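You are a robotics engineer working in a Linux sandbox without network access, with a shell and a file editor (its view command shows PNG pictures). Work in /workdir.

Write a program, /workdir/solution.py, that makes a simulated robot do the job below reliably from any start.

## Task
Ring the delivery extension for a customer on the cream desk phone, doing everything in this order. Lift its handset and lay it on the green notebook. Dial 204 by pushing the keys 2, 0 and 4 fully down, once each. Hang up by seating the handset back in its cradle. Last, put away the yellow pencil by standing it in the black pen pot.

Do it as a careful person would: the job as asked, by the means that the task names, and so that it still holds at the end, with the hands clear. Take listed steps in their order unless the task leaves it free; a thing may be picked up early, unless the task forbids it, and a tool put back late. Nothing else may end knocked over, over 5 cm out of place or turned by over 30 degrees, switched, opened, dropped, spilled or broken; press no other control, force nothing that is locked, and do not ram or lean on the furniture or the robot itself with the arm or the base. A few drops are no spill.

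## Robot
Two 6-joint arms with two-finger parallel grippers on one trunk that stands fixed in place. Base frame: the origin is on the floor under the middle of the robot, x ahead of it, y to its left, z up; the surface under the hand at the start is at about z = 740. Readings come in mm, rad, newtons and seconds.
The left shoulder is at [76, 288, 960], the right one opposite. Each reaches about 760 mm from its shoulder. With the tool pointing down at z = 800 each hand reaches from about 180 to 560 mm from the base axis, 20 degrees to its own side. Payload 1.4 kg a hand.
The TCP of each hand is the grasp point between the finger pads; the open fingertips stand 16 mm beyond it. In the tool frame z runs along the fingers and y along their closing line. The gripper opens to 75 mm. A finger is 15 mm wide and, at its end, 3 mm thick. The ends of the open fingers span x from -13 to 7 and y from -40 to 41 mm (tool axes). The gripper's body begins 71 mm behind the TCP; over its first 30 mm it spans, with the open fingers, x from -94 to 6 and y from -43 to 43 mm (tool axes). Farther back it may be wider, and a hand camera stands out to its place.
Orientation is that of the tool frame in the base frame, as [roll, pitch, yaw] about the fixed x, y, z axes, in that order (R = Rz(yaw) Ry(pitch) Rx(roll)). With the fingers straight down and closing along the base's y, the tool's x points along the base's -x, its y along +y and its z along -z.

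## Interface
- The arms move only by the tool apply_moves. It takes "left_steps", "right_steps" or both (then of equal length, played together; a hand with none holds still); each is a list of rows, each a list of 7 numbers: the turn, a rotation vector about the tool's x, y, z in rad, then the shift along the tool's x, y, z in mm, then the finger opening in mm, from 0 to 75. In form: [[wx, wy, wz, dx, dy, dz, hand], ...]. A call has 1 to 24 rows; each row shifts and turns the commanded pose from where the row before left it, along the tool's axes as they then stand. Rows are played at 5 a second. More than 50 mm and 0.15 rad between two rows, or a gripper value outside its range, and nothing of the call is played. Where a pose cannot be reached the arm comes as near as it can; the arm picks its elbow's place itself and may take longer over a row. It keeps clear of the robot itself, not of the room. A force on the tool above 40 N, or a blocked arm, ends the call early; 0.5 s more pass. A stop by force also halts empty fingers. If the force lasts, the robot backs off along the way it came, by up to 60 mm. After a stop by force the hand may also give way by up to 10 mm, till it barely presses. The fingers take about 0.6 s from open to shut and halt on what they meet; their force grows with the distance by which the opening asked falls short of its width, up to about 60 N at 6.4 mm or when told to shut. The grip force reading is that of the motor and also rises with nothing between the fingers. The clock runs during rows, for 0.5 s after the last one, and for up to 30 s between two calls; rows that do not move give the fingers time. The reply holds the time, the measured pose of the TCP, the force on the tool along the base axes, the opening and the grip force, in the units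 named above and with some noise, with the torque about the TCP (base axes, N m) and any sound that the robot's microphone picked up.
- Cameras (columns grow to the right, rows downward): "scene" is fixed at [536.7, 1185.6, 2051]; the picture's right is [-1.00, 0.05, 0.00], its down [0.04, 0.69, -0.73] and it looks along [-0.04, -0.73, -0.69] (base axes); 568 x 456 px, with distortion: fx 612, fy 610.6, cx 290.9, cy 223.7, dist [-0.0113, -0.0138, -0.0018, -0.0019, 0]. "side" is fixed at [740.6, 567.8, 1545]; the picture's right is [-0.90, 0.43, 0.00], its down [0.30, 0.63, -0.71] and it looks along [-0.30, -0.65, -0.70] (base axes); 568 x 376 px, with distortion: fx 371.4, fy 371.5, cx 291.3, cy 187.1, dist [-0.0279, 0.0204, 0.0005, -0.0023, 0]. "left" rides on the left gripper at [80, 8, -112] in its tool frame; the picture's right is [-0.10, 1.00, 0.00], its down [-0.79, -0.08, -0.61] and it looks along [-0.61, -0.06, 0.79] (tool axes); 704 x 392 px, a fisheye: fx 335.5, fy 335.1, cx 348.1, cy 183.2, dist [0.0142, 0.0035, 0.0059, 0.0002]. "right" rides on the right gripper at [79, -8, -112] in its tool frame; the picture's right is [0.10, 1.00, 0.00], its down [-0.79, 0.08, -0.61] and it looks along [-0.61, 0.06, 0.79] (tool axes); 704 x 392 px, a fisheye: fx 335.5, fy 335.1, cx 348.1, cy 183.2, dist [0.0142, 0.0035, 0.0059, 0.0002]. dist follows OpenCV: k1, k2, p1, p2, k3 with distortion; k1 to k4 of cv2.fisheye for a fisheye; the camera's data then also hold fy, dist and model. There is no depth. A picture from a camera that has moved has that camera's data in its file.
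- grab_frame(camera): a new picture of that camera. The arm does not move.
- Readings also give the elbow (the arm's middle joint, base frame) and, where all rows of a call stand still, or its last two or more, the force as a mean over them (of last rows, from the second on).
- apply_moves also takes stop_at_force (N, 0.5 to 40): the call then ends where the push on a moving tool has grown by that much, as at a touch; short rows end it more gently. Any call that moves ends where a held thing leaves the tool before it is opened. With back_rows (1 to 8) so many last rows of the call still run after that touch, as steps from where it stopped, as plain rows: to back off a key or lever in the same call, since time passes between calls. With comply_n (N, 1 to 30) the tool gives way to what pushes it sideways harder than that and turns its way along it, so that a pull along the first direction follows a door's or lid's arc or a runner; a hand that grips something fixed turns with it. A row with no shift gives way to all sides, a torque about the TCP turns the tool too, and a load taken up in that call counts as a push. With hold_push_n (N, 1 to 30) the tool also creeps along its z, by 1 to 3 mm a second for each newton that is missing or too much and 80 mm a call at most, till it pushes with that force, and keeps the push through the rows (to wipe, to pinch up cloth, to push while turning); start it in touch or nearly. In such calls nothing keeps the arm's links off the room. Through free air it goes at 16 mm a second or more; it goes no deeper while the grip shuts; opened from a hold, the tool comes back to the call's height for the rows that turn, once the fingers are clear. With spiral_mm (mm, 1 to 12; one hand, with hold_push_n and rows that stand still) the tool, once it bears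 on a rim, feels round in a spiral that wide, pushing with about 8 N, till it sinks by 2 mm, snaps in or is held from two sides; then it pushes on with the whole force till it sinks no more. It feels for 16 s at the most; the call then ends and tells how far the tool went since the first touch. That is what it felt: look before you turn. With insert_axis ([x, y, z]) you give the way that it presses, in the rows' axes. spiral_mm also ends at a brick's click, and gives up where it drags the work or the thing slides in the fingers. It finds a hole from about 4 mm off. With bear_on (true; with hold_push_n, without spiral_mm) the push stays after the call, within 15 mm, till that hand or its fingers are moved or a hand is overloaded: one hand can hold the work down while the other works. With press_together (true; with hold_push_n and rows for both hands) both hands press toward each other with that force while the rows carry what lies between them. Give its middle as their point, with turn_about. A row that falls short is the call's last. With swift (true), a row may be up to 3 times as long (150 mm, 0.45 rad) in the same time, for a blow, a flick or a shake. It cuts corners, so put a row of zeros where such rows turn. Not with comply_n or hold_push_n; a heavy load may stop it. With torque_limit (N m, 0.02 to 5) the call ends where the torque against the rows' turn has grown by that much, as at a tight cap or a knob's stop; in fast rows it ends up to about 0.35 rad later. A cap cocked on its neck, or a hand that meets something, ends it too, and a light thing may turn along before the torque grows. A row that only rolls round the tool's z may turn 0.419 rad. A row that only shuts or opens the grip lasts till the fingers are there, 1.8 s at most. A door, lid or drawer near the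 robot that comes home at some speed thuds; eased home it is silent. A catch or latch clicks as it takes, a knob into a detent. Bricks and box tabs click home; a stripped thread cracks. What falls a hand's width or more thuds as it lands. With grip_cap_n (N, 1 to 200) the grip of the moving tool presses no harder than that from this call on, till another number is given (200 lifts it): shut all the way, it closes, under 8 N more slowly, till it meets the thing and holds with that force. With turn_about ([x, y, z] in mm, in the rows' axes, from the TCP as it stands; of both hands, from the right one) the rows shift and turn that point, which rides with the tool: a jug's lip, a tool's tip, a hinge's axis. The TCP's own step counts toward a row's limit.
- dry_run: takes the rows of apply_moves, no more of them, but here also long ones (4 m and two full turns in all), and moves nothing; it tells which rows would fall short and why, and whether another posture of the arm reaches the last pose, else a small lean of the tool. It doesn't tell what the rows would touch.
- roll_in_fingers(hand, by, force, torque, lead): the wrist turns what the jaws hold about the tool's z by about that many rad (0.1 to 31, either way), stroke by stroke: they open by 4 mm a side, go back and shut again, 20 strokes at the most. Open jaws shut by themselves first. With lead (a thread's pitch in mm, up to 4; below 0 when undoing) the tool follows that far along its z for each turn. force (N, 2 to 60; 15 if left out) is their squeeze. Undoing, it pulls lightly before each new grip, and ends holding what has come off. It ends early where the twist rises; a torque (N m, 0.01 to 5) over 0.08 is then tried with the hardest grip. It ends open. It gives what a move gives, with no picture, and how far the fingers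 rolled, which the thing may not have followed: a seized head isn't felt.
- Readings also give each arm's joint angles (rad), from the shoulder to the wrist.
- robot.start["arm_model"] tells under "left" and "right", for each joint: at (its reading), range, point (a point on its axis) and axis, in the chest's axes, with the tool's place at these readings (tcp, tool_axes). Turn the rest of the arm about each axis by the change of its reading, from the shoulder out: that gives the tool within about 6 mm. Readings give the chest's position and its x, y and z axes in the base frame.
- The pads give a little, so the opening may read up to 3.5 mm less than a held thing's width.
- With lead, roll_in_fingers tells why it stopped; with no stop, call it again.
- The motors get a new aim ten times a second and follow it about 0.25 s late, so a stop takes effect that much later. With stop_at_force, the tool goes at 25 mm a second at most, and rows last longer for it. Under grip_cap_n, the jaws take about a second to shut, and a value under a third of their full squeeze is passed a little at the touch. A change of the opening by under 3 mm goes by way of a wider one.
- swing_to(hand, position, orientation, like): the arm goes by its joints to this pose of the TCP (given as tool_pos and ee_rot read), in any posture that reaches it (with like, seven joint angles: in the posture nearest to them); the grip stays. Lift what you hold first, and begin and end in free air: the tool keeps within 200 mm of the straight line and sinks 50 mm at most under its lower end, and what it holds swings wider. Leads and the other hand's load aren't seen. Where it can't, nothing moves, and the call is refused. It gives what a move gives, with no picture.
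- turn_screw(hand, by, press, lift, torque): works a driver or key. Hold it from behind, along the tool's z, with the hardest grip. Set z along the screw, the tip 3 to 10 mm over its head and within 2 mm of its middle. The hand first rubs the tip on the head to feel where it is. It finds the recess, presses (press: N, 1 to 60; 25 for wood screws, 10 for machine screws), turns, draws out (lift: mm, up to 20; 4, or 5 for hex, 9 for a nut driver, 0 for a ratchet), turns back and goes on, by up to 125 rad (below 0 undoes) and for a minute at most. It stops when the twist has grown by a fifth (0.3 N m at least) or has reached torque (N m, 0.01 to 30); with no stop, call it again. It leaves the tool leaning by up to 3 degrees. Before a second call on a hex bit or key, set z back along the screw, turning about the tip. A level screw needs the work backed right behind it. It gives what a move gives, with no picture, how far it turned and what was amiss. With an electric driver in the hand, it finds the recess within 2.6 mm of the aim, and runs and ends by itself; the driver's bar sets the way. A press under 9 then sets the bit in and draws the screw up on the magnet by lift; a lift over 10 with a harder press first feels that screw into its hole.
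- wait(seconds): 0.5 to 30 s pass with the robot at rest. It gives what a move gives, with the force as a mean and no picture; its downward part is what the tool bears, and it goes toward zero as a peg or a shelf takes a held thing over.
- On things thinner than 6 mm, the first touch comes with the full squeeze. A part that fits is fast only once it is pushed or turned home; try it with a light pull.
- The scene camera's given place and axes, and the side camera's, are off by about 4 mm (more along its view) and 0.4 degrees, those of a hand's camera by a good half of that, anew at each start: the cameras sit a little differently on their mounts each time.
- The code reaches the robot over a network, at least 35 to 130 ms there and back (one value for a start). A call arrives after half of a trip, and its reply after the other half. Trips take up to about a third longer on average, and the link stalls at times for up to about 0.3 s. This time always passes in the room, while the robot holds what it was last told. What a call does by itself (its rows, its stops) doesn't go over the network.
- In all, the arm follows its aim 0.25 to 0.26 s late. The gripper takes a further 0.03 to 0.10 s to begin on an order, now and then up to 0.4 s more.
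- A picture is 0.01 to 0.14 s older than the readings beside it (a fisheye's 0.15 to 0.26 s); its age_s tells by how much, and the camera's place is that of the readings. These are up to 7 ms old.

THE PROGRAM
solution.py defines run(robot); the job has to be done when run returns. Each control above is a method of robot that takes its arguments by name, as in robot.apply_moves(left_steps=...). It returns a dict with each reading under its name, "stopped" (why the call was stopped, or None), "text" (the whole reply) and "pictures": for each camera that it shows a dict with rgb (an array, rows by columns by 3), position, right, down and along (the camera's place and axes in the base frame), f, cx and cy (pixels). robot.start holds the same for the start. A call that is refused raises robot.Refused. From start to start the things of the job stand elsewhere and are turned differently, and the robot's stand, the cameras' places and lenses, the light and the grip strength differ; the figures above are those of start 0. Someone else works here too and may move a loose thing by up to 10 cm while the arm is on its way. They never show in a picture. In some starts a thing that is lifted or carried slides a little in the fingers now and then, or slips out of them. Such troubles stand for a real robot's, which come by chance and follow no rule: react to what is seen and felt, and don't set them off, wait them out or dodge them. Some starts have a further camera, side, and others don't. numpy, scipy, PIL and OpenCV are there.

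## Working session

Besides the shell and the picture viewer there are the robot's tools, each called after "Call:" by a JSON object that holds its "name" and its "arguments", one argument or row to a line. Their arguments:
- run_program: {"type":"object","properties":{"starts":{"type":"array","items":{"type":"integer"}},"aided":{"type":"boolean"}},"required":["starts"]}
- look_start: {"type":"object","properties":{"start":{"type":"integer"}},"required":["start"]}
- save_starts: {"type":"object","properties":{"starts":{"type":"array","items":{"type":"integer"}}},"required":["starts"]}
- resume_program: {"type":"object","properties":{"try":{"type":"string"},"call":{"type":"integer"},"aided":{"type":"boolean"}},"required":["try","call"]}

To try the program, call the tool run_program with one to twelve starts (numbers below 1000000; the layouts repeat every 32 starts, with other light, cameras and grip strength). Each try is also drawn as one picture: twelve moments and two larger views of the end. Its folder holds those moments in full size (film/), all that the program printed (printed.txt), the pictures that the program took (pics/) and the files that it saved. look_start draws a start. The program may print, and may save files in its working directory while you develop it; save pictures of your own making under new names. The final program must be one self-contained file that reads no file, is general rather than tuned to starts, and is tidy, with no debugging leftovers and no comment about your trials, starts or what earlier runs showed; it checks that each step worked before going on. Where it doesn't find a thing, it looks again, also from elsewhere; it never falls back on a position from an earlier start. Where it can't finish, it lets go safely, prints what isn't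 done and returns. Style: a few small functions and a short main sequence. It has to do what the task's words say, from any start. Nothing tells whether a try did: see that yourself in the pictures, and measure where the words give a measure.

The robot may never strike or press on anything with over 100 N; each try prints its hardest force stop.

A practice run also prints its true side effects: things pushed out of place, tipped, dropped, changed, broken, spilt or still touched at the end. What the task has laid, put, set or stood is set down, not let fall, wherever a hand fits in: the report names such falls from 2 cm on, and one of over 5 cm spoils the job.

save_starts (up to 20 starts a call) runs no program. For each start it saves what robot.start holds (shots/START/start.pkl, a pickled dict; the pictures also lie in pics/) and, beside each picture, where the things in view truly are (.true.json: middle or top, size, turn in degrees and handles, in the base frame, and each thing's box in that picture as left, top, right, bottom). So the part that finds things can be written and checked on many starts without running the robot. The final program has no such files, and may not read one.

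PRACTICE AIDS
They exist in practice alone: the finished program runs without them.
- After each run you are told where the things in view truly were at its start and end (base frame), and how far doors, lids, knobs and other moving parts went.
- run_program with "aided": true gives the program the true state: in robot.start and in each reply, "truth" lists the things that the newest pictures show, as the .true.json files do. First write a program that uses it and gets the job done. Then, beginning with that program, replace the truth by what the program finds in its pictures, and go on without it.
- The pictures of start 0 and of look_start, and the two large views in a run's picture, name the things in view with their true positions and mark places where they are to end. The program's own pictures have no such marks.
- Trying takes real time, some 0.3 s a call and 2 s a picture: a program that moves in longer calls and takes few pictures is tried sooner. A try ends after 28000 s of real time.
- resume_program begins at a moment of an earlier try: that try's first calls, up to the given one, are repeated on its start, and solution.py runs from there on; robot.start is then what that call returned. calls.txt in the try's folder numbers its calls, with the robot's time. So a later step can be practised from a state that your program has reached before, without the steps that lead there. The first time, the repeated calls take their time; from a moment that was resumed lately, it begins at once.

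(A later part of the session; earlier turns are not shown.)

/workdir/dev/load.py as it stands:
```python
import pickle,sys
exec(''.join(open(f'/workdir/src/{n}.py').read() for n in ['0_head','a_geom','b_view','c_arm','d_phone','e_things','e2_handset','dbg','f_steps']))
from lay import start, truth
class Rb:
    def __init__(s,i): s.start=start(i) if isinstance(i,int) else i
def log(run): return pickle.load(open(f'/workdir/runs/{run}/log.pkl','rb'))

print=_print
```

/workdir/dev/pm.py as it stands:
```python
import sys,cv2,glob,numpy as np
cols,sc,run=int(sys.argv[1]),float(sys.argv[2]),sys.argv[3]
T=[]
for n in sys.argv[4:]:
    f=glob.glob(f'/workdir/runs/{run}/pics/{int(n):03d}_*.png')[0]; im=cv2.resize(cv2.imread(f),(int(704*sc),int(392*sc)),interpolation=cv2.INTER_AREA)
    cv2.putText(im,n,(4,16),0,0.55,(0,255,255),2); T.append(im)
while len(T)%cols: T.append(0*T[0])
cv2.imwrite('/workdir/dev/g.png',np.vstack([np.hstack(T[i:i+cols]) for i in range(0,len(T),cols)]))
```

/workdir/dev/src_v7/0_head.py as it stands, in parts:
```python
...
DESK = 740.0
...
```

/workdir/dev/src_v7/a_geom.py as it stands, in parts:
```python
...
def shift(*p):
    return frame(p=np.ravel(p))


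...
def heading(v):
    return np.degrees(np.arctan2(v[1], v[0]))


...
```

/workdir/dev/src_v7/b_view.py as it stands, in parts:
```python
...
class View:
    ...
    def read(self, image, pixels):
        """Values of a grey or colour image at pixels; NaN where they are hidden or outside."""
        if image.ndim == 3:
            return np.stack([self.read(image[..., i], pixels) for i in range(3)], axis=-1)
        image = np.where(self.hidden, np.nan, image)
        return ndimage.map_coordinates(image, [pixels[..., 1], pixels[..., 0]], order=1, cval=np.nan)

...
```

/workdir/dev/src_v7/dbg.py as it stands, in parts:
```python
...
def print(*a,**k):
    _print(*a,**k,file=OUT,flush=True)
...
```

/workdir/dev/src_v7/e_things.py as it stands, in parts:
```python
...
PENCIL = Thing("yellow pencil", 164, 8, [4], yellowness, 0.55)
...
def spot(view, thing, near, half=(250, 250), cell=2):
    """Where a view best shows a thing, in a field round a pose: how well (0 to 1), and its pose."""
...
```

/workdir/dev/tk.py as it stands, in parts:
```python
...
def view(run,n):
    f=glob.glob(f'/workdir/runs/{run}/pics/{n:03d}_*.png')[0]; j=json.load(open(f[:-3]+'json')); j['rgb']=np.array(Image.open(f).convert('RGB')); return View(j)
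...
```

Call:
{"name": "run_program", "arguments": {
  "starts": [256,257,258,259,260,261,262,263,264,265,266,267]
}}

```text
start 256: the program ran to its end; ended at 333 s after 305 calls; force stops 0; side effects: none; picture: runs/041_start256/film.png
truly, at the start (base frame, mm): coaching phone handset middle [681.0, 89.0, 856.0], turned -90.0 degrees; notebook middle [371.0, 176.0, 746.0], turned 111.0 degrees; coaching phone two key middle [676.0, -14.0, 823.0], slid to 0.0 (shut 0.0, open 2.0); coaching phone zero key middle [641.0, -14.0, 780.0], slid to 0.0 (shut 0.0, open 2.0); coaching phone four key middle [665.0, 7.0, 809.0], slid to 0.0 (shut 0.0, open 2.0); coaching phone cradle top [696.0, 89.0, 844.0], turned -90.0 degrees; pencil middle [350.0, -91.0, 743.0], turned -180.0 degrees; pen pot middle [400.0, -248.0, 787.0], turned 180.0 degrees; ballpoint middle [412.0, -226.0, 805.0], turned -90.0 degrees; ballpoint middle [412.0, -270.0, 805.0], turned -90.0 degrees; mug middle [590.0, -170.0, 787.0], turned 20.0 degrees; sponge middle [560.0, -310.0, 756.0]
truly, at the end (base frame, mm): coaching phone handset middle [681.0, 93.0, 856.0], turned -90.0 degrees; notebook middle [371.0, 176.0, 746.0], turned 111.0 degrees; coaching phone two key middle [677.0, -14.0, 823.0], slid to 0.0 (shut 0.0, open 2.0); coaching phone zero key middle [641.0, -14.0, 780.0], slid to 0.0 (shut 0.0, open 2.0); coaching phone four key middle [665.0, 7.0, 809.0], slid to 0.0 (shut 0.0, open 2.0); coaching phone cradle top [696.0, 89.0, 844.0], turned -90.0 degrees; pencil middle [423.0, -248.0, 818.0], turned 91.0 degrees; pen pot middle [404.0, -248.0, 787.0], turned -180.0 degrees; ballpoint middle [416.0, -270.0, 805.0], turned -90.0 degrees; ballpoint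 middle [416.0, -226.0, 805.0], turned -90.0 degrees; sponge middle [560.0, -310.0, 756.0]; mug middle [590.0, -170.0, 787.0], turned 20.0 degrees
truly, parts that move: coaching phone two key slides from 0 (shut) to 2 (open) mm: 0 at the start, 0 to 1.5 on the way, 0 at the end; coaching phone zero key slides from 0 (shut) to 2 (open) mm: 0 at the start, 0 to 1.5 on the way, 0 at the end; coaching phone four key slides from 0 (shut) to 2 (open) mm: 0 at the start, 0 to 1.5 on the way, 0 at the end; coaching phone redial key slides from 0 (shut) to 2 (open) mm: 0 at the start, 0 to 0 on the way, 0 at the end; coaching phone star key slides from 0 (shut) to 2 (open) mm: 0 at the start, 0 to 0 on the way, 0 at the end; coaching phone seven key slides from 0 (shut) to 2 (open) mm: 0 at the start, 0 to 0 on the way, 0 at the end; coaching phone mail key slides from 0 (shut) to 2 (open) mm: 0 at the start, 0 to 0 on the way, 0 at the end; coaching phone eight key slides from 0 (shut) to 2 (open) mm: 0 at the start, 0 to 0 on the way, 0 at the end

start 257: the program ran to its end; ended at 320 s after 297 calls; force stops 0; side effects: none; picture: runs/041_start257/film.png
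truly, at the start (base frame, mm): coaching phone handset middle [681.0, 39.0, 856.0], turned -90.0 degrees; notebook middle [388.0, 127.0, 746.0], turned -70.0 degrees; coaching phone two key middle [676.0, -64.0, 823.0], slid to 0.0 (shut 0.0, open 2.0); coaching phone zero key middle [641.0, -64.0, 780.0], slid to 0.0 (shut 0.0, open 2.0); coaching phone four key middle [665.0, -43.0, 809.0], slid to 0.0 (shut 0.0, open 2.0); coaching phone cradle top [696.0, 39.0, 844.0], turned -90.0 degrees; pencil middle [350.0, -141.0, 743.0], turned -180.0 degrees; pen pot middle [423.0, -236.0, 787.0], turned -25.0 degrees; ballpoint middle [421.0, -211.0, 805.0], turned 65.0 degrees; ballpoint middle [403.0, -251.0, 805.0], turned 65.0 degrees; mug middle [590.0, -220.0, 787.0], turned 20.0 degrees
truly, at the end (base frame, mm): coaching phone handset middle [681.0, 36.0, 856.0], turned -90.0 degrees; notebook middle [388.0, 127.0, 746.0], turned -70.0 degrees; coaching phone two key middle [676.0, -64.0, 823.0], slid to 0.0 (shut 0.0, open 2.0); coaching phone zero key middle [641.0, -64.0, 780.0], slid to 0.0 (shut 0.0, open 2.0); coaching phone four key middle [665.0, -43.0, 809.0], slid to 0.0 (shut 0.0, open 2.0); coaching phone cradle top [696.0, 39.0, 844.0], turned -90.0 degrees; pencil middle [443.0, -247.0, 817.0], turned 119.0 degrees; pen pot middle [427.0, -238.0, 787.0], turned -24.0 degrees; ballpoint middle [406.0, -253.0, 805.0], turned 66.0 degrees; ballpoint middle [425.0, -213.0, 805.0], turned 66.0 degrees; sponge middle [560.0, -360.0, 756.0]; mug middle [590.0, -220.0, 787.0], turned 20.0 degrees
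truly, parts that move: coaching phone two key slides from 0 (shut) to 2 (open) mm: 0 at the start, 0 to 1.5 on the way, 0 at the end; coaching phone zero key slides from 0 (shut) to 2 (open) mm: 0 at the start, 0 to 1.5 on the way, 0 at the end; coaching phone four key slides from 0 (shut) to 2 (open) mm: 0 at the start, 0 to 1.5 on the way, 0 at the end; coaching phone redial key slides from 0 (shut) to 2 (open) mm: 0 at the start, 0 to 0 on the way, 0 at the end; coaching phone star key slides from 0 (shut) to 2 (open) mm: 0 at the start, 0 to 0 on the way, 0 at the end; coaching phone mail key slides from 0 (shut) to 2 (open) mm: 0 at the start, 0 to 0 on the way, 0 at the end; coaching phone seven key slides from 0 (shut) to 2 (open) mm: 0 at the start, 0 to 0 on the way, 0 at the end; coaching phone one key slides from 0 (shut) to 2 (open) mm: 0 at the start, 0 to 0 on the way, 0 at the end

start 258: the program ran to its end; ended at 362 s after 313 calls; force stops 0; side effects: none; picture: runs/041_start258/film.png
truly, at the start (base frame, mm): coaching phone handset middle [731.0, 39.0, 856.0], turned -90.0 degrees; notebook middle [435.0, 184.0, 746.0], turned 103.0 degrees; coaching phone two key middle [726.0, -64.0, 823.0], slid to 0.0 (shut 0.0, open 2.0); coaching phone zero key middle [691.0, -64.0, 780.0], slid to 0.0 (shut 0.0, open 2.0); coaching phone four key middle [715.0, -43.0, 809.0], slid to 0.0 (shut 0.0, open 2.0); coaching phone cradle top [746.0, 39.0, 844.0], turned -90.0 degrees; pencil middle [400.0, -141.0, 743.0], turned -180.0 degrees; pen pot middle [488.0, -244.0, 787.0], turned -82.0 degrees; ballpoint middle [464.0, -235.0, 805.0], turned 8.0 degrees; ballpoint middle [508.0, -229.0, 805.0], turned 8.0 degrees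; sponge middle [610.0, -360.0, 756.0]; mug middle [640.0, -220.0, 787.0], turned 20.0 degrees; ticket card middle [620.0, -530.0, 740.0], turned -87.0 degrees; coaching phone speaker key middle [691.0, -119.0, 780.0], slid to 0.0 (shut 0.0, open 2.0); coaching phone mute key middle [708.0, -119.0, 801.0], slid to 0.0 (shut 0.0, open 2.0); coaching phone hash key middle [691.0, -85.0, 780.0], slid to 0.0 (shut 0.0, open 2.0)
truly, at the end (base frame, mm): coaching phone handset middle [731.0, 43.0, 856.0], turned -90.0 degrees; notebook middle [435.0, 184.0, 746.0], turned 103.0 degrees; coaching phone two key middle [727.0, -64.0, 823.0], slid to 0.0 (shut 0.0, open 2.0); coaching phone zero key middle [691.0, -64.0, 780.0], slid to 0.0 (shut 0.0, open 2.0); coaching phone four key middle [715.0, -43.0, 809.0], slid to 0.0 (shut 0.0, open 2.0); coaching phone cradle top [746.0, 39.0, 844.0], turned -90.0 degrees; pencil middle [512.0, -248.0, 818.0], turned 96.0 degrees; pen pot middle [492.0, -244.0, 787.0], turned -81.0 degrees; ballpoint middle [469.0, -235.0, 805.0], turned 9.0 degrees; ballpoint middle [520.0, -232.0, 803.0], turned 14.0 degrees
truly, parts that move: coaching phone two key slides from 0 (shut) to 2 (open) mm: 0 at the start, 0 to 1.5 on the way, 0 at the end; coaching phone zero key slides from 0 (shut) to 2 (open) mm: 0 at the start, 0 to 1.5 on the way, 0 at the end; coaching phone four key slides from 0 (shut) to 2 (open) mm: 0 at the start, 0 to 1.5 on the way, 0 at the end; coaching phone speaker key slides from 0 (shut) to 2 (open) mm: 0 at the start, 0 to 0 on the way, 0 at the end; coaching phone mute key slides from 0 (shut) to 2 (open) mm: 0 at the start, 0 to 0 on the way, 0 at the end; coaching phone hash key slides from 0 (shut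) to 2 (open) mm: 0 at the start, 0 to 0 on the way, 0 at the end; coaching phone hold key slides from 0 (shut) to 2 (open) mm: 0 at the start, 0 to 0 on the way, 0 at the end; coaching phone redial key slides from 0 (shut) to 2 (open) mm: 0 at the start, 0 to 0 on the way, 0 at the end

start 259: the program ran to its end; ended at 320 s after 300 calls; force stops 0; side effects: none; picture: runs/041_start259/film.png
truly, at the start (base frame, mm): coaching phone handset middle [681.0, 139.0, 856.0], turned -90.0 degrees; notebook middle [349.0, 250.0, 746.0], turned -88.0 degrees; coaching phone two key middle [676.0, 36.0, 823.0], slid to 0.0 (shut 0.0, open 2.0); coaching phone zero key middle [641.0, 36.0, 780.0], slid to 0.0 (shut 0.0, open 2.0); coaching phone four key middle [665.0, 57.0, 809.0], slid to 0.0 (shut 0.0, open 2.0); coaching phone cradle top [696.0, 139.0, 844.0], turned -90.0 degrees; pencil middle [350.0, -41.0, 743.0], turned -180.0 degrees; pen pot middle [368.0, -202.0, 787.0], turned -8.0 degrees; ballpoint middle [353.0, -222.0, 805.0], turned 82.0 degrees; ballpoint middle [359.0, -179.0, 805.0], turned 82.0 degrees; sponge middle [560.0, -260.0, 756.0]; ticket card middle [570.0, -430.0, 740.0], turned -87.0 degrees; mug middle [590.0, -120.0, 787.0], turned 20.0 degrees; ink pad middle [714.0, -270.0, 748.0], turned -90.0 degrees; extension card middle [560.0, -590.0, 740.0], turned -94.0 degrees; pencil middle [715.0, -445.0, 743.0], turned 178.0 degrees
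truly, at the end (base frame, mm): coaching phone handset middle [681.0, 140.0, 856.0], turned -90.0 degrees; notebook middle [349.0, 250.0, 746.0], turned -88.0 degrees; coaching phone two key middle [677.0, 36.0, 823.0], slid to 0.0 (shut 0.0, open 2.0); coaching phone zero key middle [641.0, 36.0, 780.0], slid to 0.0 (shut 0.0, open 2.0); coaching phone four key middle [665.0, 57.0, 809.0], slid to 0.0 (shut 0.0, open 2.0); coaching phone cradle top [696.0, 139.0, 844.0], turned -90.0 degrees; pencil middle [367.0, -183.0, 817.0], turned 109.0 degrees; pen pot middle [368.0, -202.0, 787.0], turned -8.0 degrees; ballpoint middle [354.0, -223.0, 805.0], turned 81.0 degrees; ballpoint middle [359.0, -178.0, 805.0], turned 82.0 degrees; sponge middle [560.0, -260.0, 756.0]
truly, parts that move: coaching phone two key slides from 0 (shut) to 2 (open) mm: 0 at the start, 0 to 1.5 on the way, 0 at the end; coaching phone zero key slides from 0 (shut) to 2 (open) mm: 0 at the start, 0 to 1.5 on the way, 0 at the end; coaching phone four key slides from 0 (shut) to 2 (open) mm: 0 at the start, 0 to 1.5 on the way, 0 at the end; coaching phone star key slides from 0 (shut) to 2 (open) mm: 0 at the start, 0 to 0 on the way, 0 at the end; coaching phone redial key slides from 0 (shut) to 2 (open) mm: 0 at the start, 0 to 0 on the way, 0 at the end; coaching phone seven key slides from 0 (shut) to 2 (open) mm: 0 at the start, 0 to 0 on the way, 0 at the end; coaching phone mail key slides from 0 (shut) to 2 (open) mm: 0 at the start, 0 to 0 on the way, 0 at the end; coaching phone eight key slides from 0 (shut) to 2 (open) mm: 0 at the start, 0 to 0 on the way, 0 at the end

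start 260: the program ran to its end; ended at 407 s after 357 calls; force stops 0; side effects: none; picture: runs/041_start260/film.png
truly, at the start (base frame, mm): coaching phone handset middle [731.0, -11.0, 856.0], turned -90.0 degrees; notebook middle [376.0, 58.0, 746.0], turned -108.0 degrees; coaching phone two key middle [726.0, -114.0, 823.0], slid to 0.0 (shut 0.0, open 2.0); coaching phone zero key middle [691.0, -114.0, 780.0], slid to 0.0 (shut 0.0, open 2.0); coaching phone four key middle [715.0, -93.0, 809.0], slid to 0.0 (shut 0.0, open 2.0); coaching phone cradle top [746.0, -11.0, 844.0], turned -90.0 degrees; pencil middle [400.0, -191.0, 743.0], turned -180.0 degrees; pen pot middle [480.0, -290.0, 787.0], turned -154.0 degrees; ballpoint middle [482.0, -265.0, 805.0], turned -64.0 degrees; ballpoint middle [501.0, -305.0, 805.0], turned -64.0 degrees
truly, at the end (base frame, mm): coaching phone handset middle [730.0, -8.0, 856.0], turned -89.0 degrees; notebook middle [376.0, 58.0, 746.0], turned -109.0 degrees; coaching phone two key middle [726.0, -114.0, 823.0], slid to 0.0 (shut 0.0, open 2.0); coaching phone zero key middle [691.0, -114.0, 780.0], slid to 0.0 (shut 0.0, open 2.0); coaching phone four key middle [715.0, -93.0, 809.0], slid to 0.0 (shut 0.0, open 2.0); coaching phone cradle top [746.0, -11.0, 844.0], turned -90.0 degrees; pencil middle [501.0, -286.0, 818.0], turned 116.0 degrees; pen pot middle [482.0, -290.0, 787.0], turned -154.0 degrees; ballpoint middle [483.0, -265.0, 805.0], turned -64.0 degrees; ballpoint middle [502.0, -304.0, 805.0], turned -64.0 degrees
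truly, parts that move: coaching phone two key slides from 0 (shut) to 2 (open) mm: 0 at the start, 0 to 1.5 on the way, 0 at the end; coaching phone zero key slides from 0 (shut) to 2 (open) mm: 0 at the start, 0 to 1.5 on the way, 0 at the end; coaching phone four key slides from 0 (shut) to 2 (open) mm: 0 at the start, 0 to 1.5 on the way, 0 at the end; coaching phone speaker key slides from 0 (shut) to 2 (open) mm: 0 at the start, 0 to 0 on the way, 0 at the end; coaching phone hash key slides from 0 (shut) to 2 (open) mm: 0 at the start, 0 to 0 on the way, 0 at the end; coaching phone star key slides from 0 (shut) to 2 (open) mm: 0 at the start, 0 to 0 on the way, 0 at the end; coaching phone nine key slides from 0 (shut) to 2 (open) mm: 0 at the start, 0 to 0 on the way, 0 at the end; coaching phone eight key slides from 0 (shut) to 2 (open) mm: 0 at the start, 0 to 0 on the way, 0 at the end

start 261: the program ran to its end; ended at 349 s after 312 calls; force stops 0; side effects: none; picture: runs/041_start261/film.png
truly, at the start (base frame, mm): coaching phone handset middle [681.0, 89.0, 856.0], turned -90.0 degrees; notebook middle [390.0, 212.0, 746.0], turned 179.0 degrees; coaching phone two key middle [676.0, -14.0, 823.0], slid to 0.0 (shut 0.0, open 2.0); coaching phone zero key middle [641.0, -14.0, 780.0], slid to 0.0 (shut 0.0, open 2.0); coaching phone four key middle [665.0, 7.0, 809.0], slid to 0.0 (shut 0.0, open 2.0); coaching phone cradle top [696.0, 89.0, 844.0], turned -90.0 degrees; pencil middle [350.0, -91.0, 743.0], turned 180.0 degrees; pen pot middle [421.0, -159.0, 787.0], turned 21.0 degrees; ballpoint middle [401.0, -143.0, 805.0], turned 111.0 degrees; ballpoint middle [418.0, -184.0, 805.0], turned 111.0 degrees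; mug middle [590.0, -170.0, 787.0], turned 20.0 degrees
truly, at the end (base frame, mm): coaching phone handset middle [681.0, 92.0, 856.0], turned -90.0 degrees; notebook middle [390.0, 212.0, 746.0], turned 179.0 degrees; coaching phone two key middle [677.0, -14.0, 823.0], slid to 0.0 (shut 0.0, open 2.0); coaching phone zero key middle [641.0, -14.0, 780.0], slid to 0.0 (shut 0.0, open 2.0); coaching phone four key middle [665.0, 7.0, 809.0], slid to 0.0 (shut 0.0, open 2.0); coaching phone cradle top [696.0, 89.0, 844.0], turned -90.0 degrees; pencil middle [443.0, -154.0, 818.0], turned 112.0 degrees; pen pot middle [424.0, -158.0, 787.0], turned 22.0 degrees; ballpoint middle [420.0, -183.0, 805.0], turned 112.0 degrees; ballpoint middle [404.0, -142.0, 805.0], turned 112.0 degrees; sponge middle [560.0, -310.0, 756.0]; mug middle [590.0, -170.0, 787.0], turned 20.0 degrees
truly, parts that move: coaching phone two key slides from 0 (shut) to 2 (open) mm: 0 at the start, 0 to 1.5 on the way, 0 at the end; coaching phone zero key slides from 0 (shut) to 2 (open) mm: 0 at the start, 0 to 1.5 on the way, 0 at the end; coaching phone four key slides from 0 (shut) to 2 (open) mm: 0 at the start, 0 to 1.5 on the way, 0 at the end; coaching phone redial key slides from 0 (shut) to 2 (open) mm: 0 at the start, 0 to 0 on the way, 0 at the end; coaching phone star key slides from 0 (shut) to 2 (open) mm: 0 at the start, 0 to 0 on the way, 0 at the end; coaching phone seven key slides from 0 (shut) to 2 (open) mm: 0 at the start, 0 to 0 on the way, 0 at the end; coaching phone mail key slides from 0 (shut) to 2 (open) mm: 0 at the start, 0 to 0 on the way, 0 at the end; coaching phone eight key slides from 0 (shut) to 2 (open) mm: 0 at the start, 0 to 0 on the way, 0 at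 the end

start 262: the program ran to its end; ended at 332 s after 307 calls; force stops 0; side effects: none; picture: runs/041_start262/film.png
truly, at the start (base frame, mm): coaching phone handset middle [681.0, 39.0, 856.0], turned -90.0 degrees; notebook middle [417.0, 135.0, 746.0], turned -152.0 degrees; coaching phone two key middle [676.0, -64.0, 823.0], slid to 0.0 (shut 0.0, open 2.0); coaching phone zero key middle [641.0, -64.0, 780.0], slid to 0.0 (shut 0.0, open 2.0); coaching phone four key middle [665.0, -43.0, 809.0], slid to 0.0 (shut 0.0, open 2.0); coaching phone cradle top [696.0, 39.0, 844.0], turned -90.0 degrees; pencil middle [350.0, -141.0, 743.0], turned -180.0 degrees; pen pot middle [461.0, -262.0, 787.0], turned 2.0 degrees; ballpoint middle [450.0, -285.0, 805.0], turned 93.0 degrees; ballpoint middle [448.0, -241.0, 805.0], turned 93.0 degrees; sponge middle [560.0, -360.0, 756.0]; mug middle [590.0, -220.0, 787.0], turned 20.0 degrees; ticket card middle [570.0, -530.0, 740.0], turned -87.0 degrees; coaching phone speaker key middle [641.0, -119.0, 780.0], slid to 0.0 (shut 0.0, open 2.0); coaching phone mute key middle [658.0, -119.0, 801.0], slid to 0.0 (shut 0.0, open 2.0); coaching phone hold key middle [676.0, -119.0, 823.0], slid to 0.0 (shut 0.0, open 2.0)
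truly, at the end (base frame, mm): coaching phone handset middle [681.0, 42.0, 856.0], turned -90.0 degrees; notebook middle [417.0, 135.0, 746.0], turned -152.0 degrees; coaching phone two key middle [677.0, -64.0, 823.0], slid to 0.0 (shut 0.0, open 2.0); coaching phone zero key middle [641.0, -63.0, 780.0], slid to 0.0 (shut 0.0, open 2.0); coaching phone four key middle [665.0, -42.0, 809.0], slid to 0.0 (shut 0.0, open 2.0); coaching phone cradle top [697.0, 39.0, 844.0], turned -90.0 degrees; pencil middle [482.0, -263.0, 818.0], turned 93.0 degrees; pen pot middle [462.0, -262.0, 787.0], turned 3.0 degrees; ballpoint middle [451.0, -285.0, 805.0], turned 93.0 degrees; ballpoint middle [449.0, -241.0, 805.0], turned 93.0 degrees; sponge middle [560.0, -360.0, 756.0]; mug middle [590.0, -220.0, 787.0], turned 20.0 degrees
truly, parts that move: coaching phone two key slides from 0 (shut) to 2 (open) mm: 0 at the start, 0 to 1.5 on the way, 0 at the end; coaching phone zero key slides from 0 (shut) to 2 (open) mm: 0 at the start, 0 to 1.5 on the way, 0 at the end; coaching phone four key slides from 0 (shut) to 2 (open) mm: 0 at the start, 0 to 1.5 on the way, 0 at the end; coaching phone speaker key slides from 0 (shut) to 2 (open) mm: 0 at the start, 0 to 0 on the way, 0 at the end; coaching phone mute key slides from 0 (shut) to 2 (open) mm: 0 at the start, 0 to 0 on the way, 0 at the end; coaching phone hold key slides from 0 (shut) to 2 (open) mm: 0 at the start, 0 to 0 on the way, 0 at the end; coaching phone redial key slides from 0 (shut) to 2 (open) mm: 0 at the start, 0 to 0 on the way, 0 at the end; coaching phone mail key slides from 0 (shut) to 2 (open) mm: 0 at the start, 0 to 0 on the way, 0 at the end

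start 263: the program ran to its end; ended at 335 s after 313 calls; force stops 0; side effects: none; picture: runs/041_start263/film.png
truly, at the start (base frame, mm): coaching phone handset middle [681.0, 89.0, 856.0], turned -90.0 degrees; notebook middle [401.0, 265.0, 746.0], turned -159.0 degrees; coaching phone two key middle [676.0, -14.0, 823.0], slid to 0.0 (shut 0.0, open 2.0); coaching phone zero key middle [641.0, -14.0, 780.0], slid to 0.0 (shut 0.0, open 2.0); coaching phone four key middle [665.0, 7.0, 809.0], slid to 0.0 (shut 0.0, open 2.0); coaching phone cradle top [696.0, 89.0, 844.0], turned -90.0 degrees; pencil middle [350.0, -91.0, 743.0], turned -180.0 degrees; pen pot middle [440.0, -220.0, 787.0], turned -136.0 degrees; ballpoint middle [464.0, -227.0, 805.0], turned -46.0 degrees; ballpoint middle [434.0, -196.0, 805.0], turned -46.0 degrees; sponge middle [560.0, -310.0, 756.0]; mug middle [590.0, -170.0, 787.0], turned 20.0 degrees; ticket card middle [570.0, -480.0, 740.0], turned -87.0 degrees; ink pad middle [714.0, -320.0, 748.0], turned -90.0 degrees; coaching phone speaker key middle [641.0, -69.0, 780.0], slid to 0.0 (shut 0.0, open 2.0); coaching phone mute key middle [658.0, -69.0, 801.0], slid to 0.0 (shut 0.0, open 2.0)
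truly, at the end (base frame, mm): coaching phone handset middle [682.0, 92.0, 856.0], turned -90.0 degrees; notebook middle [401.0, 265.0, 746.0], turned -159.0 degrees; coaching phone two key middle [677.0, -14.0, 823.0], slid to 0.0 (shut 0.0, open 2.0); coaching phone zero key middle [641.0, -13.0, 780.0], slid to 0.0 (shut 0.0, open 2.0); coaching phone four key middle [665.0, 7.0, 809.0], slid to 0.0 (shut 0.0, open 2.0); coaching phone cradle top [697.0, 89.0, 844.0], turned -90.0 degrees; pencil middle [454.0, -206.0, 818.0], turned 97.0 degrees; pen pot middle [441.0, -220.0, 787.0], turned -136.0 degrees; ballpoint middle [434.0, -196.0, 805.0], turned -46.0 degrees; ballpoint middle [465.0, -227.0, 805.0], turned -46.0 degrees; sponge middle [560.0, -310.0, 756.0]; mug middle [590.0, -170.0, 787.0], turned 20.0 degrees
truly, parts that move: coaching phone two key slides from 0 (shut) to 2 (open) mm: 0 at the start, 0 to 1.5 on the way, 0 at the end; coaching phone zero key slides from 0 (shut) to 2 (open) mm: 0 at the start, 0 to 1.4 on the way, 0 at the end; coaching phone four key slides from 0 (shut) to 2 (open) mm: 0 at the start, 0 to 1.5 on the way, 0 at the end; coaching phone speaker key slides from 0 (shut) to 2 (open) mm: 0 at the start, 0 to 0 on the way, 0 at the end; coaching phone mute key slides from 0 (shut) to 2 (open) mm: 0 at the start, 0 to 0 on the way, 0 at the end; coaching phone redial key slides from 0 (shut) to 2 (open) mm: 0 at the start, 0 to 0 on the way, 0 at the end; coaching phone star key slides from 0 (shut) to 2 (open) mm: 0 at the start, 0 to 0 on the way, 0 at the end; coaching phone seven key slides from 0 (shut) to 2 (open) mm: 0 at the start, 0 to 0 on the way, 0 at the end

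start 264: the program ran to its end; ended at 269 s after 251 calls; force stops 0; side effects: none; picture: runs/041_start264/film.png
truly, at the start (base frame, mm): coaching phone handset middle [489.0, 474.0, 856.0], turned -45.0 degrees; notebook middle [388.0, 293.0, 746.0], turned -44.0 degrees; coaching phone two key middle [559.0, 398.0, 823.0], slid to 0.0 (shut 0.0, open 2.0); coaching phone zero key middle [534.0, 372.0, 780.0], slid to 0.0 (shut 0.0, open 2.0); coaching phone four key middle [536.0, 404.0, 809.0], slid to 0.0 (shut 0.0, open 2.0); coaching phone cradle top [500.0, 484.0, 844.0], turned -45.0 degrees; pencil middle [383.0, 112.0, 743.0], turned -135.0 degrees; pen pot middle [511.0, 81.0, 787.0], turned 105.0 degrees; return form middle [350.0, 704.0, 744.0], its own corners [[175.0, 681.0, 744.0], [328.0, 529.0, 745.0], [525.0, 726.0, 744.0], [372.0, 879.0, 744.0]], 100% lying open; letter tray middle [350.0, 704.0, 772.0], turned -45.0 degrees; ballpoint middle [493.0, 64.0, 805.0], turned -165.0 degrees; ballpoint middle [536.0, 75.0, 805.0], turned -165.0 degrees; coaching phone mail key middle [522.0, 434.0, 823.0], slid to 0.0 (shut 0.0, open 2.0); coaching phone redial key middle [509.0, 422.0, 801.0], slid to 0.0 (shut 0.0, open 2.0)
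truly, at the end (base frame, mm): coaching phone handset middle [488.0, 475.0, 856.0], turned -45.0 degrees; notebook middle [388.0, 293.0, 746.0], turned -44.0 degrees; coaching phone two key middle [559.0, 398.0, 823.0], slid to 0.0 (shut 0.0, open 2.0); coaching phone zero key middle [534.0, 373.0, 780.0], slid to 0.0 (shut 0.0, open 2.0); coaching phone four key middle [536.0, 404.0, 809.0], slid to 0.0 (shut 0.0, open 2.0); coaching phone cradle top [500.0, 485.0, 844.0], turned -45.0 degrees; pencil middle [383.0, 112.0, 743.0], turned -135.0 degrees; pen pot middle [511.0, 81.0, 787.0], turned 105.0 degrees; coaching phone mail key middle [522.0, 435.0, 823.0], slid to 0.0 (shut 0.0, open 2.0); coaching phone redial key middle [509.0, 422.0, 801.0], slid to 0.0 (shut 0.0, open 2.0); coaching phone one key middle [544.0, 413.0, 823.0], slid to 0.0 (shut 0.0, open 2.0); coaching phone seven key middle [527.0, 396.0, 795.0], slid to 0.0 (shut 0.0, open 2.0); coaching phone five key middle [550.0, 390.0, 809.0], slid to 0.0 (shut 0.0, open 2.0); coaching phone star key middle [519.0, 388.0, 780.0], slid to 0.0 (shut 0.0, open 2.0); coaching phone eight key middle [542.0, 381.0, 795.0], slid to 0.0 (shut 0.0, open 2.0); coaching phone three key middle [574.0, 383.0, 823.0], slid to 0.0 (shut 0.0, open 2.0)
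truly, parts that move: coaching phone two key slides from 0 (shut) to 2 (open) mm: 0 at the start, 0 to 1.5 on the way, 0 at the end; coaching phone zero key slides from 0 (shut) to 2 (open) mm: 0 at the start, 0 to 1.5 on the way, 0 at the end; coaching phone four key slides from 0 (shut) to 2 (open) mm: 0 at the start, 0 to 1.5 on the way, 0 at the end; coaching phone mail key slides from 0 (shut) to 2 (open) mm: 0 at the start, 0 to 0 on the way, 0 at the end; coaching phone redial key slides from 0 (shut) to 2 (open) mm: 0 at the start, 0 to 0 on the way, 0 at the end; coaching phone one key slides from 0 (shut) to 2 (open) mm: 0 at the start, 0 to 0 on the way, 0 at the end; coaching phone seven key slides from 0 (shut) to 2 (open) mm: 0 at the start, 0 to 0 on the way, 0 at the end; coaching phone five key slides from 0 (shut) to 2 (open) mm: 0 at the start, 0 to 0 on the way, 0 at the end
Not done: stand the pencil in the pot (neither arm reaches).

start 265: the program ran to its end; ended at 322 s after 304 calls; force stops 0; side effects: none; picture: runs/041_start265/film.png
truly, at the start (base frame, mm): coaching phone handset middle [681.0, 139.0, 856.0], turned -90.0 degrees; notebook middle [402.0, 263.0, 746.0], turned -145.0 degrees; coaching phone two key middle [676.0, 36.0, 823.0], slid to 0.0 (shut 0.0, open 2.0); coaching phone zero key middle [641.0, 36.0, 780.0], slid to 0.0 (shut 0.0, open 2.0); coaching phone four key middle [665.0, 57.0, 809.0], slid to 0.0 (shut 0.0, open 2.0); coaching phone cradle top [696.0, 139.0, 844.0], turned -90.0 degrees; pencil middle [350.0, -41.0, 743.0], turned -180.0 degrees; pen pot middle [370.0, -199.0, 787.0], turned 19.0 degrees; ballpoint middle [365.0, -224.0, 805.0], turned 109.0 degrees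; ballpoint middle [351.0, -182.0, 805.0], turned 109.0 degrees; sponge middle [560.0, -260.0, 756.0]; ticket card middle [570.0, -430.0, 740.0], turned -87.0 degrees; mug middle [590.0, -120.0, 787.0], turned 20.0 degrees; ink pad middle [714.0, -270.0, 748.0], turned -90.0 degrees; extension card middle [560.0, -590.0, 740.0], turned -94.0 degrees; pencil middle [715.0, -445.0, 743.0], turned 178.0 degrees
truly, at the end (base frame, mm): coaching phone handset middle [681.0, 143.0, 856.0], turned -90.0 degrees; notebook middle [402.0, 263.0, 746.0], turned -145.0 degrees; coaching phone two key middle [677.0, 36.0, 823.0], slid to 0.0 (shut 0.0, open 2.0); coaching phone zero key middle [641.0, 36.0, 780.0], slid to 0.0 (shut 0.0, open 2.0); coaching phone four key middle [665.0, 57.0, 809.0], slid to 0.0 (shut 0.0, open 2.0); coaching phone cradle top [696.0, 139.0, 844.0], turned -90.0 degrees; pencil middle [391.0, -197.0, 818.0], turned 132.0 degrees; pen pot middle [372.0, -198.0, 787.0], turned 19.0 degrees; ballpoint middle [367.0, -223.0, 805.0], turned 109.0 degrees; ballpoint middle [353.0, -182.0, 805.0], turned 109.0 degrees; sponge middle [560.0, -260.0, 756.0]
truly, parts that move: coaching phone two key slides from 0 (shut) to 2 (open) mm: 0 at the start, 0 to 1.5 on the way, 0 at the end; coaching phone zero key slides from 0 (shut) to 2 (open) mm: 0 at the start, 0 to 1.5 on the way, 0 at the end; coaching phone four key slides from 0 (shut) to 2 (open) mm: 0 at the start, 0 to 1.5 on the way, 0 at the end; coaching phone redial key slides from 0 (shut) to 2 (open) mm: 0 at the start, 0 to 0 on the way, 0 at the end; coaching phone star key slides from 0 (shut) to 2 (open) mm: 0 at the start, 0 to 0 on the way, 0 at the end; coaching phone seven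 key slides from 0 (shut) to 2 (open) mm: 0 at the start, 0 to 0 on the way, 0 at the end; coaching phone mail key slides from 0 (shut) to 2 (open) mm: 0 at the start, 0 to 0 on the way, 0 at the end; coaching phone eight key slides from 0 (shut) to 2 (open) mm: 0 at the start, 0 to 0 on the way, 0 at the end

start 266: the program ran to its end; ended at 352 s after 325 calls; force stops 0; side effects: none; picture: runs/041_start266/film.png
truly, at the start (base frame, mm): coaching phone handset middle [681.0, 89.0, 856.0], turned -90.0 degrees; notebook middle [340.0, 216.0, 746.0], turned 77.0 degrees; coaching phone two key middle [676.0, -14.0, 823.0], slid to 0.0 (shut 0.0, open 2.0); coaching phone zero key middle [641.0, -14.0, 780.0], slid to 0.0 (shut 0.0, open 2.0); coaching phone four key middle [665.0, 7.0, 809.0], slid to 0.0 (shut 0.0, open 2.0); coaching phone cradle top [696.0, 89.0, 844.0], turned -90.0 degrees; pencil middle [350.0, -91.0, 743.0], turned -180.0 degrees; pen pot middle [440.0, -108.0, 787.0], turned 18.0 degrees; ballpoint middle [435.0, -133.0, 805.0], turned 108.0 degrees; sponge middle [560.0, -310.0, 756.0]; ballpoint middle [422.0, -91.0, 805.0], turned 108.0 degrees; mug middle [590.0, -170.0, 787.0], turned 20.0 degrees; ticket card middle [570.0, -480.0, 740.0], turned -87.0 degrees; ink pad middle [714.0, -320.0, 748.0], turned -90.0 degrees; coaching phone speaker key middle [641.0, -69.0, 780.0], slid to 0.0 (shut 0.0, open 2.0); coaching phone mute key middle [658.0, -69.0, 801.0], slid to 0.0 (shut 0.0, open 2.0)
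truly, at the end (base frame, mm): coaching phone handset middle [681.0, 93.0, 856.0], turned -90.0 degrees; notebook middle [340.0, 216.0, 746.0], turned 77.0 degrees; coaching phone two key middle [676.0, -14.0, 823.0], slid to 0.0 (shut 0.0, open 2.0); coaching phone zero key middle [641.0, -14.0, 780.0], slid to 0.0 (shut 0.0, open 2.0); coaching phone four key middle [665.0, 7.0, 809.0], slid to 0.0 (shut 0.0, open 2.0); coaching phone cradle top [696.0, 89.0, 844.0], turned -90.0 degrees; pencil middle [455.0, -115.0, 808.0], turned 88.0 degrees; pen pot middle [441.0, -108.0, 787.0], turned 18.0 degrees; ballpoint middle [436.0, -132.0, 805.0], turned 108.0 degrees; ballpoint middle [422.0, -90.0, 805.0], turned 108.0 degrees; sponge middle [560.0, -310.0, 756.0]; mug middle [590.0, -170.0, 787.0], turned 20.0 degrees
truly, parts that move: coaching phone two key slides from 0 (shut) to 2 (open) mm: 0 at the start, 0 to 1.5 on the way, 0 at the end; coaching phone zero key slides from 0 (shut) to 2 (open) mm: 0 at the start, 0 to 1.5 on the way, 0 at the end; coaching phone four key slides from 0 (shut) to 2 (open) mm: 0 at the start, 0 to 1.5 on the way, 0 at the end; coaching phone speaker key slides from 0 (shut) to 2 (open) mm: 0 at the start, 0 to 0 on the way, 0 at the end; coaching phone mute key slides from 0 (shut) to 2 (open) mm: 0 at the start, 0 to 0 on the way, 0 at the end; coaching phone redial key slides from 0 (shut) to 2 (open) mm: 0 at the start, 0 to 0 on the way, 0 at the end; coaching phone mail key slides from 0 (shut) to 2 (open) mm: 0 at the start, 0 to 0 on the way, 0 at the end; coaching phone star key slides from 0 (shut) to 2 (open) mm: 0 at the start, 0 to 0 on the way, 0 at the end

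start 267: the program ran to its end; ended at 343 s after 307 calls; force stops 0; side effects: none; picture: runs/041_start267/film.png
truly, at the start (base frame, mm): coaching phone handset middle [681.0, 139.0, 856.0], turned -90.0 degrees; notebook middle [301.0, 202.0, 746.0], turned 179.0 degrees; coaching phone two key middle [676.0, 36.0, 823.0], slid to 0.0 (shut 0.0, open 2.0); coaching phone zero key middle [641.0, 36.0, 780.0], slid to 0.0 (shut 0.0, open 2.0); coaching phone four key middle [665.0, 57.0, 809.0], slid to 0.0 (shut 0.0, open 2.0); coaching phone cradle top [696.0, 139.0, 844.0], turned -90.0 degrees; pencil middle [350.0, -41.0, 743.0], turned -180.0 degrees; pen pot middle [398.0, -202.0, 787.0], turned -146.0 degrees; ballpoint middle [421.0, -213.0, 805.0], turned -56.0 degrees; ballpoint middle [396.0, -177.0, 805.0], turned -56.0 degrees; sponge middle [560.0, -260.0, 756.0]; ticket card middle [570.0, -430.0, 740.0], turned -87.0 degrees; mug middle [590.0, -120.0, 787.0], turned 20.0 degrees; ink pad middle [714.0, -270.0, 748.0], turned -90.0 degrees; extension card middle [560.0, -590.0, 740.0], turned -94.0 degrees; pencil middle [715.0, -445.0, 743.0], turned 178.0 degrees
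truly, at the end (base frame, mm): coaching phone handset middle [681.0, 142.0, 856.0], turned -90.0 degrees; notebook middle [301.0, 202.0, 746.0], turned 178.0 degrees; coaching phone two key middle [677.0, 36.0, 823.0], slid to 0.0 (shut 0.0, open 2.0); coaching phone zero key middle [641.0, 36.0, 780.0], slid to 0.0 (shut 0.0, open 2.0); coaching phone four key middle [665.0, 57.0, 809.0], slid to 0.0 (shut 0.0, open 2.0); coaching phone cradle top [696.0, 139.0, 844.0], turned -90.0 degrees; pencil middle [420.0, -196.0, 818.0], turned 125.0 degrees; pen pot middle [400.0, -201.0, 787.0], turned -145.0 degrees; ballpoint middle [423.0, -212.0, 805.0], turned -55.0 degrees; ballpoint middle [398.0, -176.0, 805.0], turned -55.0 degrees; sponge middle [560.0, -260.0, 756.0]
truly, parts that move: coaching phone two key slides from 0 (shut) to 2 (open) mm: 0 at the start, 0 to 1.5 on the way, 0 at the end; coaching phone zero key slides from 0 (shut) to 2 (open) mm: 0 at the start, 0 to 1.5 on the way, 0 at the end; coaching phone four key slides from 0 (shut) to 2 (open) mm: 0 at the start, 0 to 1.5 on the way, 0 at the end; coaching phone redial key slides from 0 (shut) to 2 (open) mm: 0 at the start, 0 to 0 on the way, 0 at the end; coaching phone star key slides from 0 (shut) to 2 (open) mm: 0 at the start, 0 to 0 on the way, 0 at the end; coaching phone seven key slides from 0 (shut) to 2 (open) mm: 0 at the start, 0 to 0 on the way, 0 at the end; coaching phone mail key slides from 0 (shut) to 2 (open) mm: 0 at the start, 0 to 0 on the way, 0 at the end; coaching phone eight key slides from 0 (shut) to 2 (open) mm: 0 at the start, 0 to 0 on the way, 0 at the end
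```

```bash
cd /workdir; ls runs/041_start264/pics | grep png | tail -8 | tr '\n' ' '; echo; ls runs/041_start260/pics | grep png | tr '\n' ' ' | sed 's/.png//g'; echo; sed -E 's/^(-?[0-9]+\.[0-9] )+//' runs/022_start232/debug.txt | sed -n '/stow/,$p' | cut -c1-150 | head -14; grep " offs " runs/022_start232/debug.txt | tail -2;  grep "right offs " runs/022_start232/debug.txt | tail -2
```

```text
237_left.png 258_left.png 263_scene.png 266_right.png 269_scene.png 272_right.png 275_right.png 278_right.png 
000_left 000_right 000_scene 000_side 007_left 011_left 018_right 022_right 028_left 032_left 035_scene 038_left 045_left 050_left 053_scene 056_left 064_left 068_left 073_left 098_left 101_left 105_left 108_left 112_left 115_scene 118_left 124_left 130_left 162_left 166_right 170_right 175_right 181_right 199_right 206_right 224_right 227_right 246_right 254_left 260_left 264_left 278_left 280_left 284_left 297_left 318_left 323_scene 326_right 329_scene 332_right 338_right 341_right 362_right 392_right 
[228] ===== stow_pencil
[232] overview pen pot 0.9 ([513.0, 74.0], 15) None
[235] inspect pen pot 0.91 ([511.0, 84.0], 15) None
[238] overview yellow pencil 0.86 ([387.0, 104.0], 135) None
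[241] inspect yellow pencil 0.9 ([385.0, 110.0], 135) None
[242] chose left 13
[242] pinch [-0.5  0.  -0.8] clear 39.66
[247] near yellow pencil 0.71 ([383.0, 104.0], 135) None
[250] near yellow pencil 0.9 ([387.0, 102.0], 135) None
[262] touch [-1.2 -0.5  1.3]
[264] take 6.0
[269] over pen pot 0.75 ([513.0, 76.0], 15) None
[294] touch [516.   78.1 730.2]
[303] in pot? 0.86 0.2
[213] left offs [ 0.   0.3  0.1  1.   1.3 -0.7] [ 4.8 -3.8  2.5] phone [550.7 392.7 809.8] 44.4
[227] left offs [ 0.   0.3  0.   1.   1.2 -0.7] [ 4.7 -3.8  2.4] phone [551.2 388.6 809.2] 44.3
[97] right offs [ 0.   0.1  0.   1.1  0.4 -0.2] [4.6 1.3 1. ] phone [554.6 390.4 808.2] 44.1
```

View /workdir/runs/041_start264/film.png

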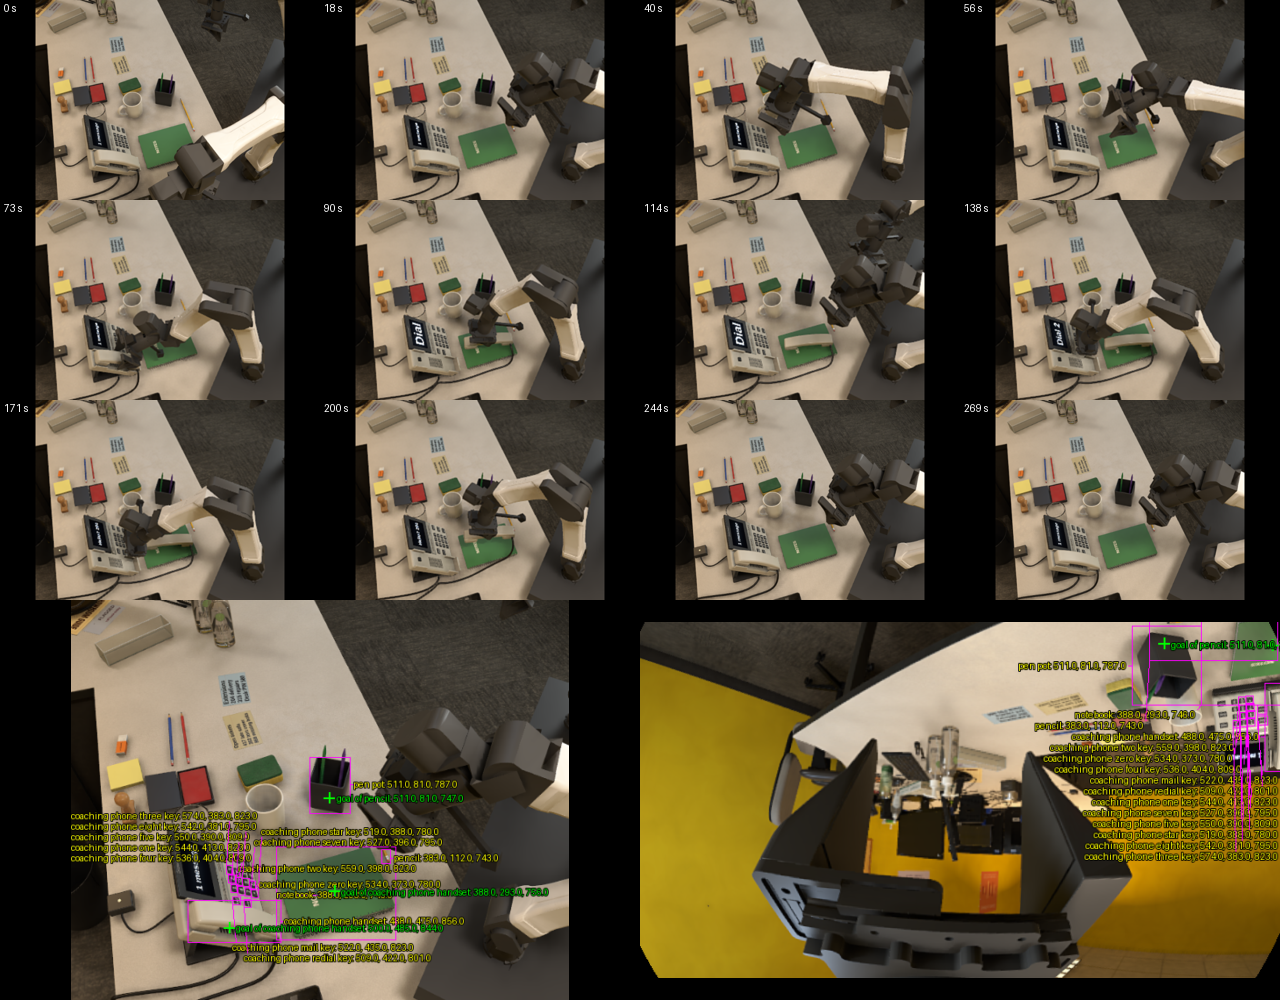

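```bash
cd /workdir; python3 dev/pm.py 2 0.7 041_start264 269 272 275 278; cd dev; python3 - <<'E'
exec(open('tk.py').read().split("if __name__")[0])
v=view('041_start264',269); s,g=spot(v,PENCIL,shift(450,-0.6*288,DESK),(270,400),3); print(s,g[:2,3],heading(g[:3,0]))
for n in (272,275,278):
    s,g=spot(view('041_start264',n),PENCIL,g); print(n,s,g[:2,3],heading(g[:3,0]))
E
```

```text
0.39856413 [669.  102.2] 52.500000000000014
272 0.5443514 [671.  126.2] 52.500000000000014
275 0.558076 [679.  144.2] 52.500000000000014
278 0.5788505 [673.  136.2] 52.500000000000014
```

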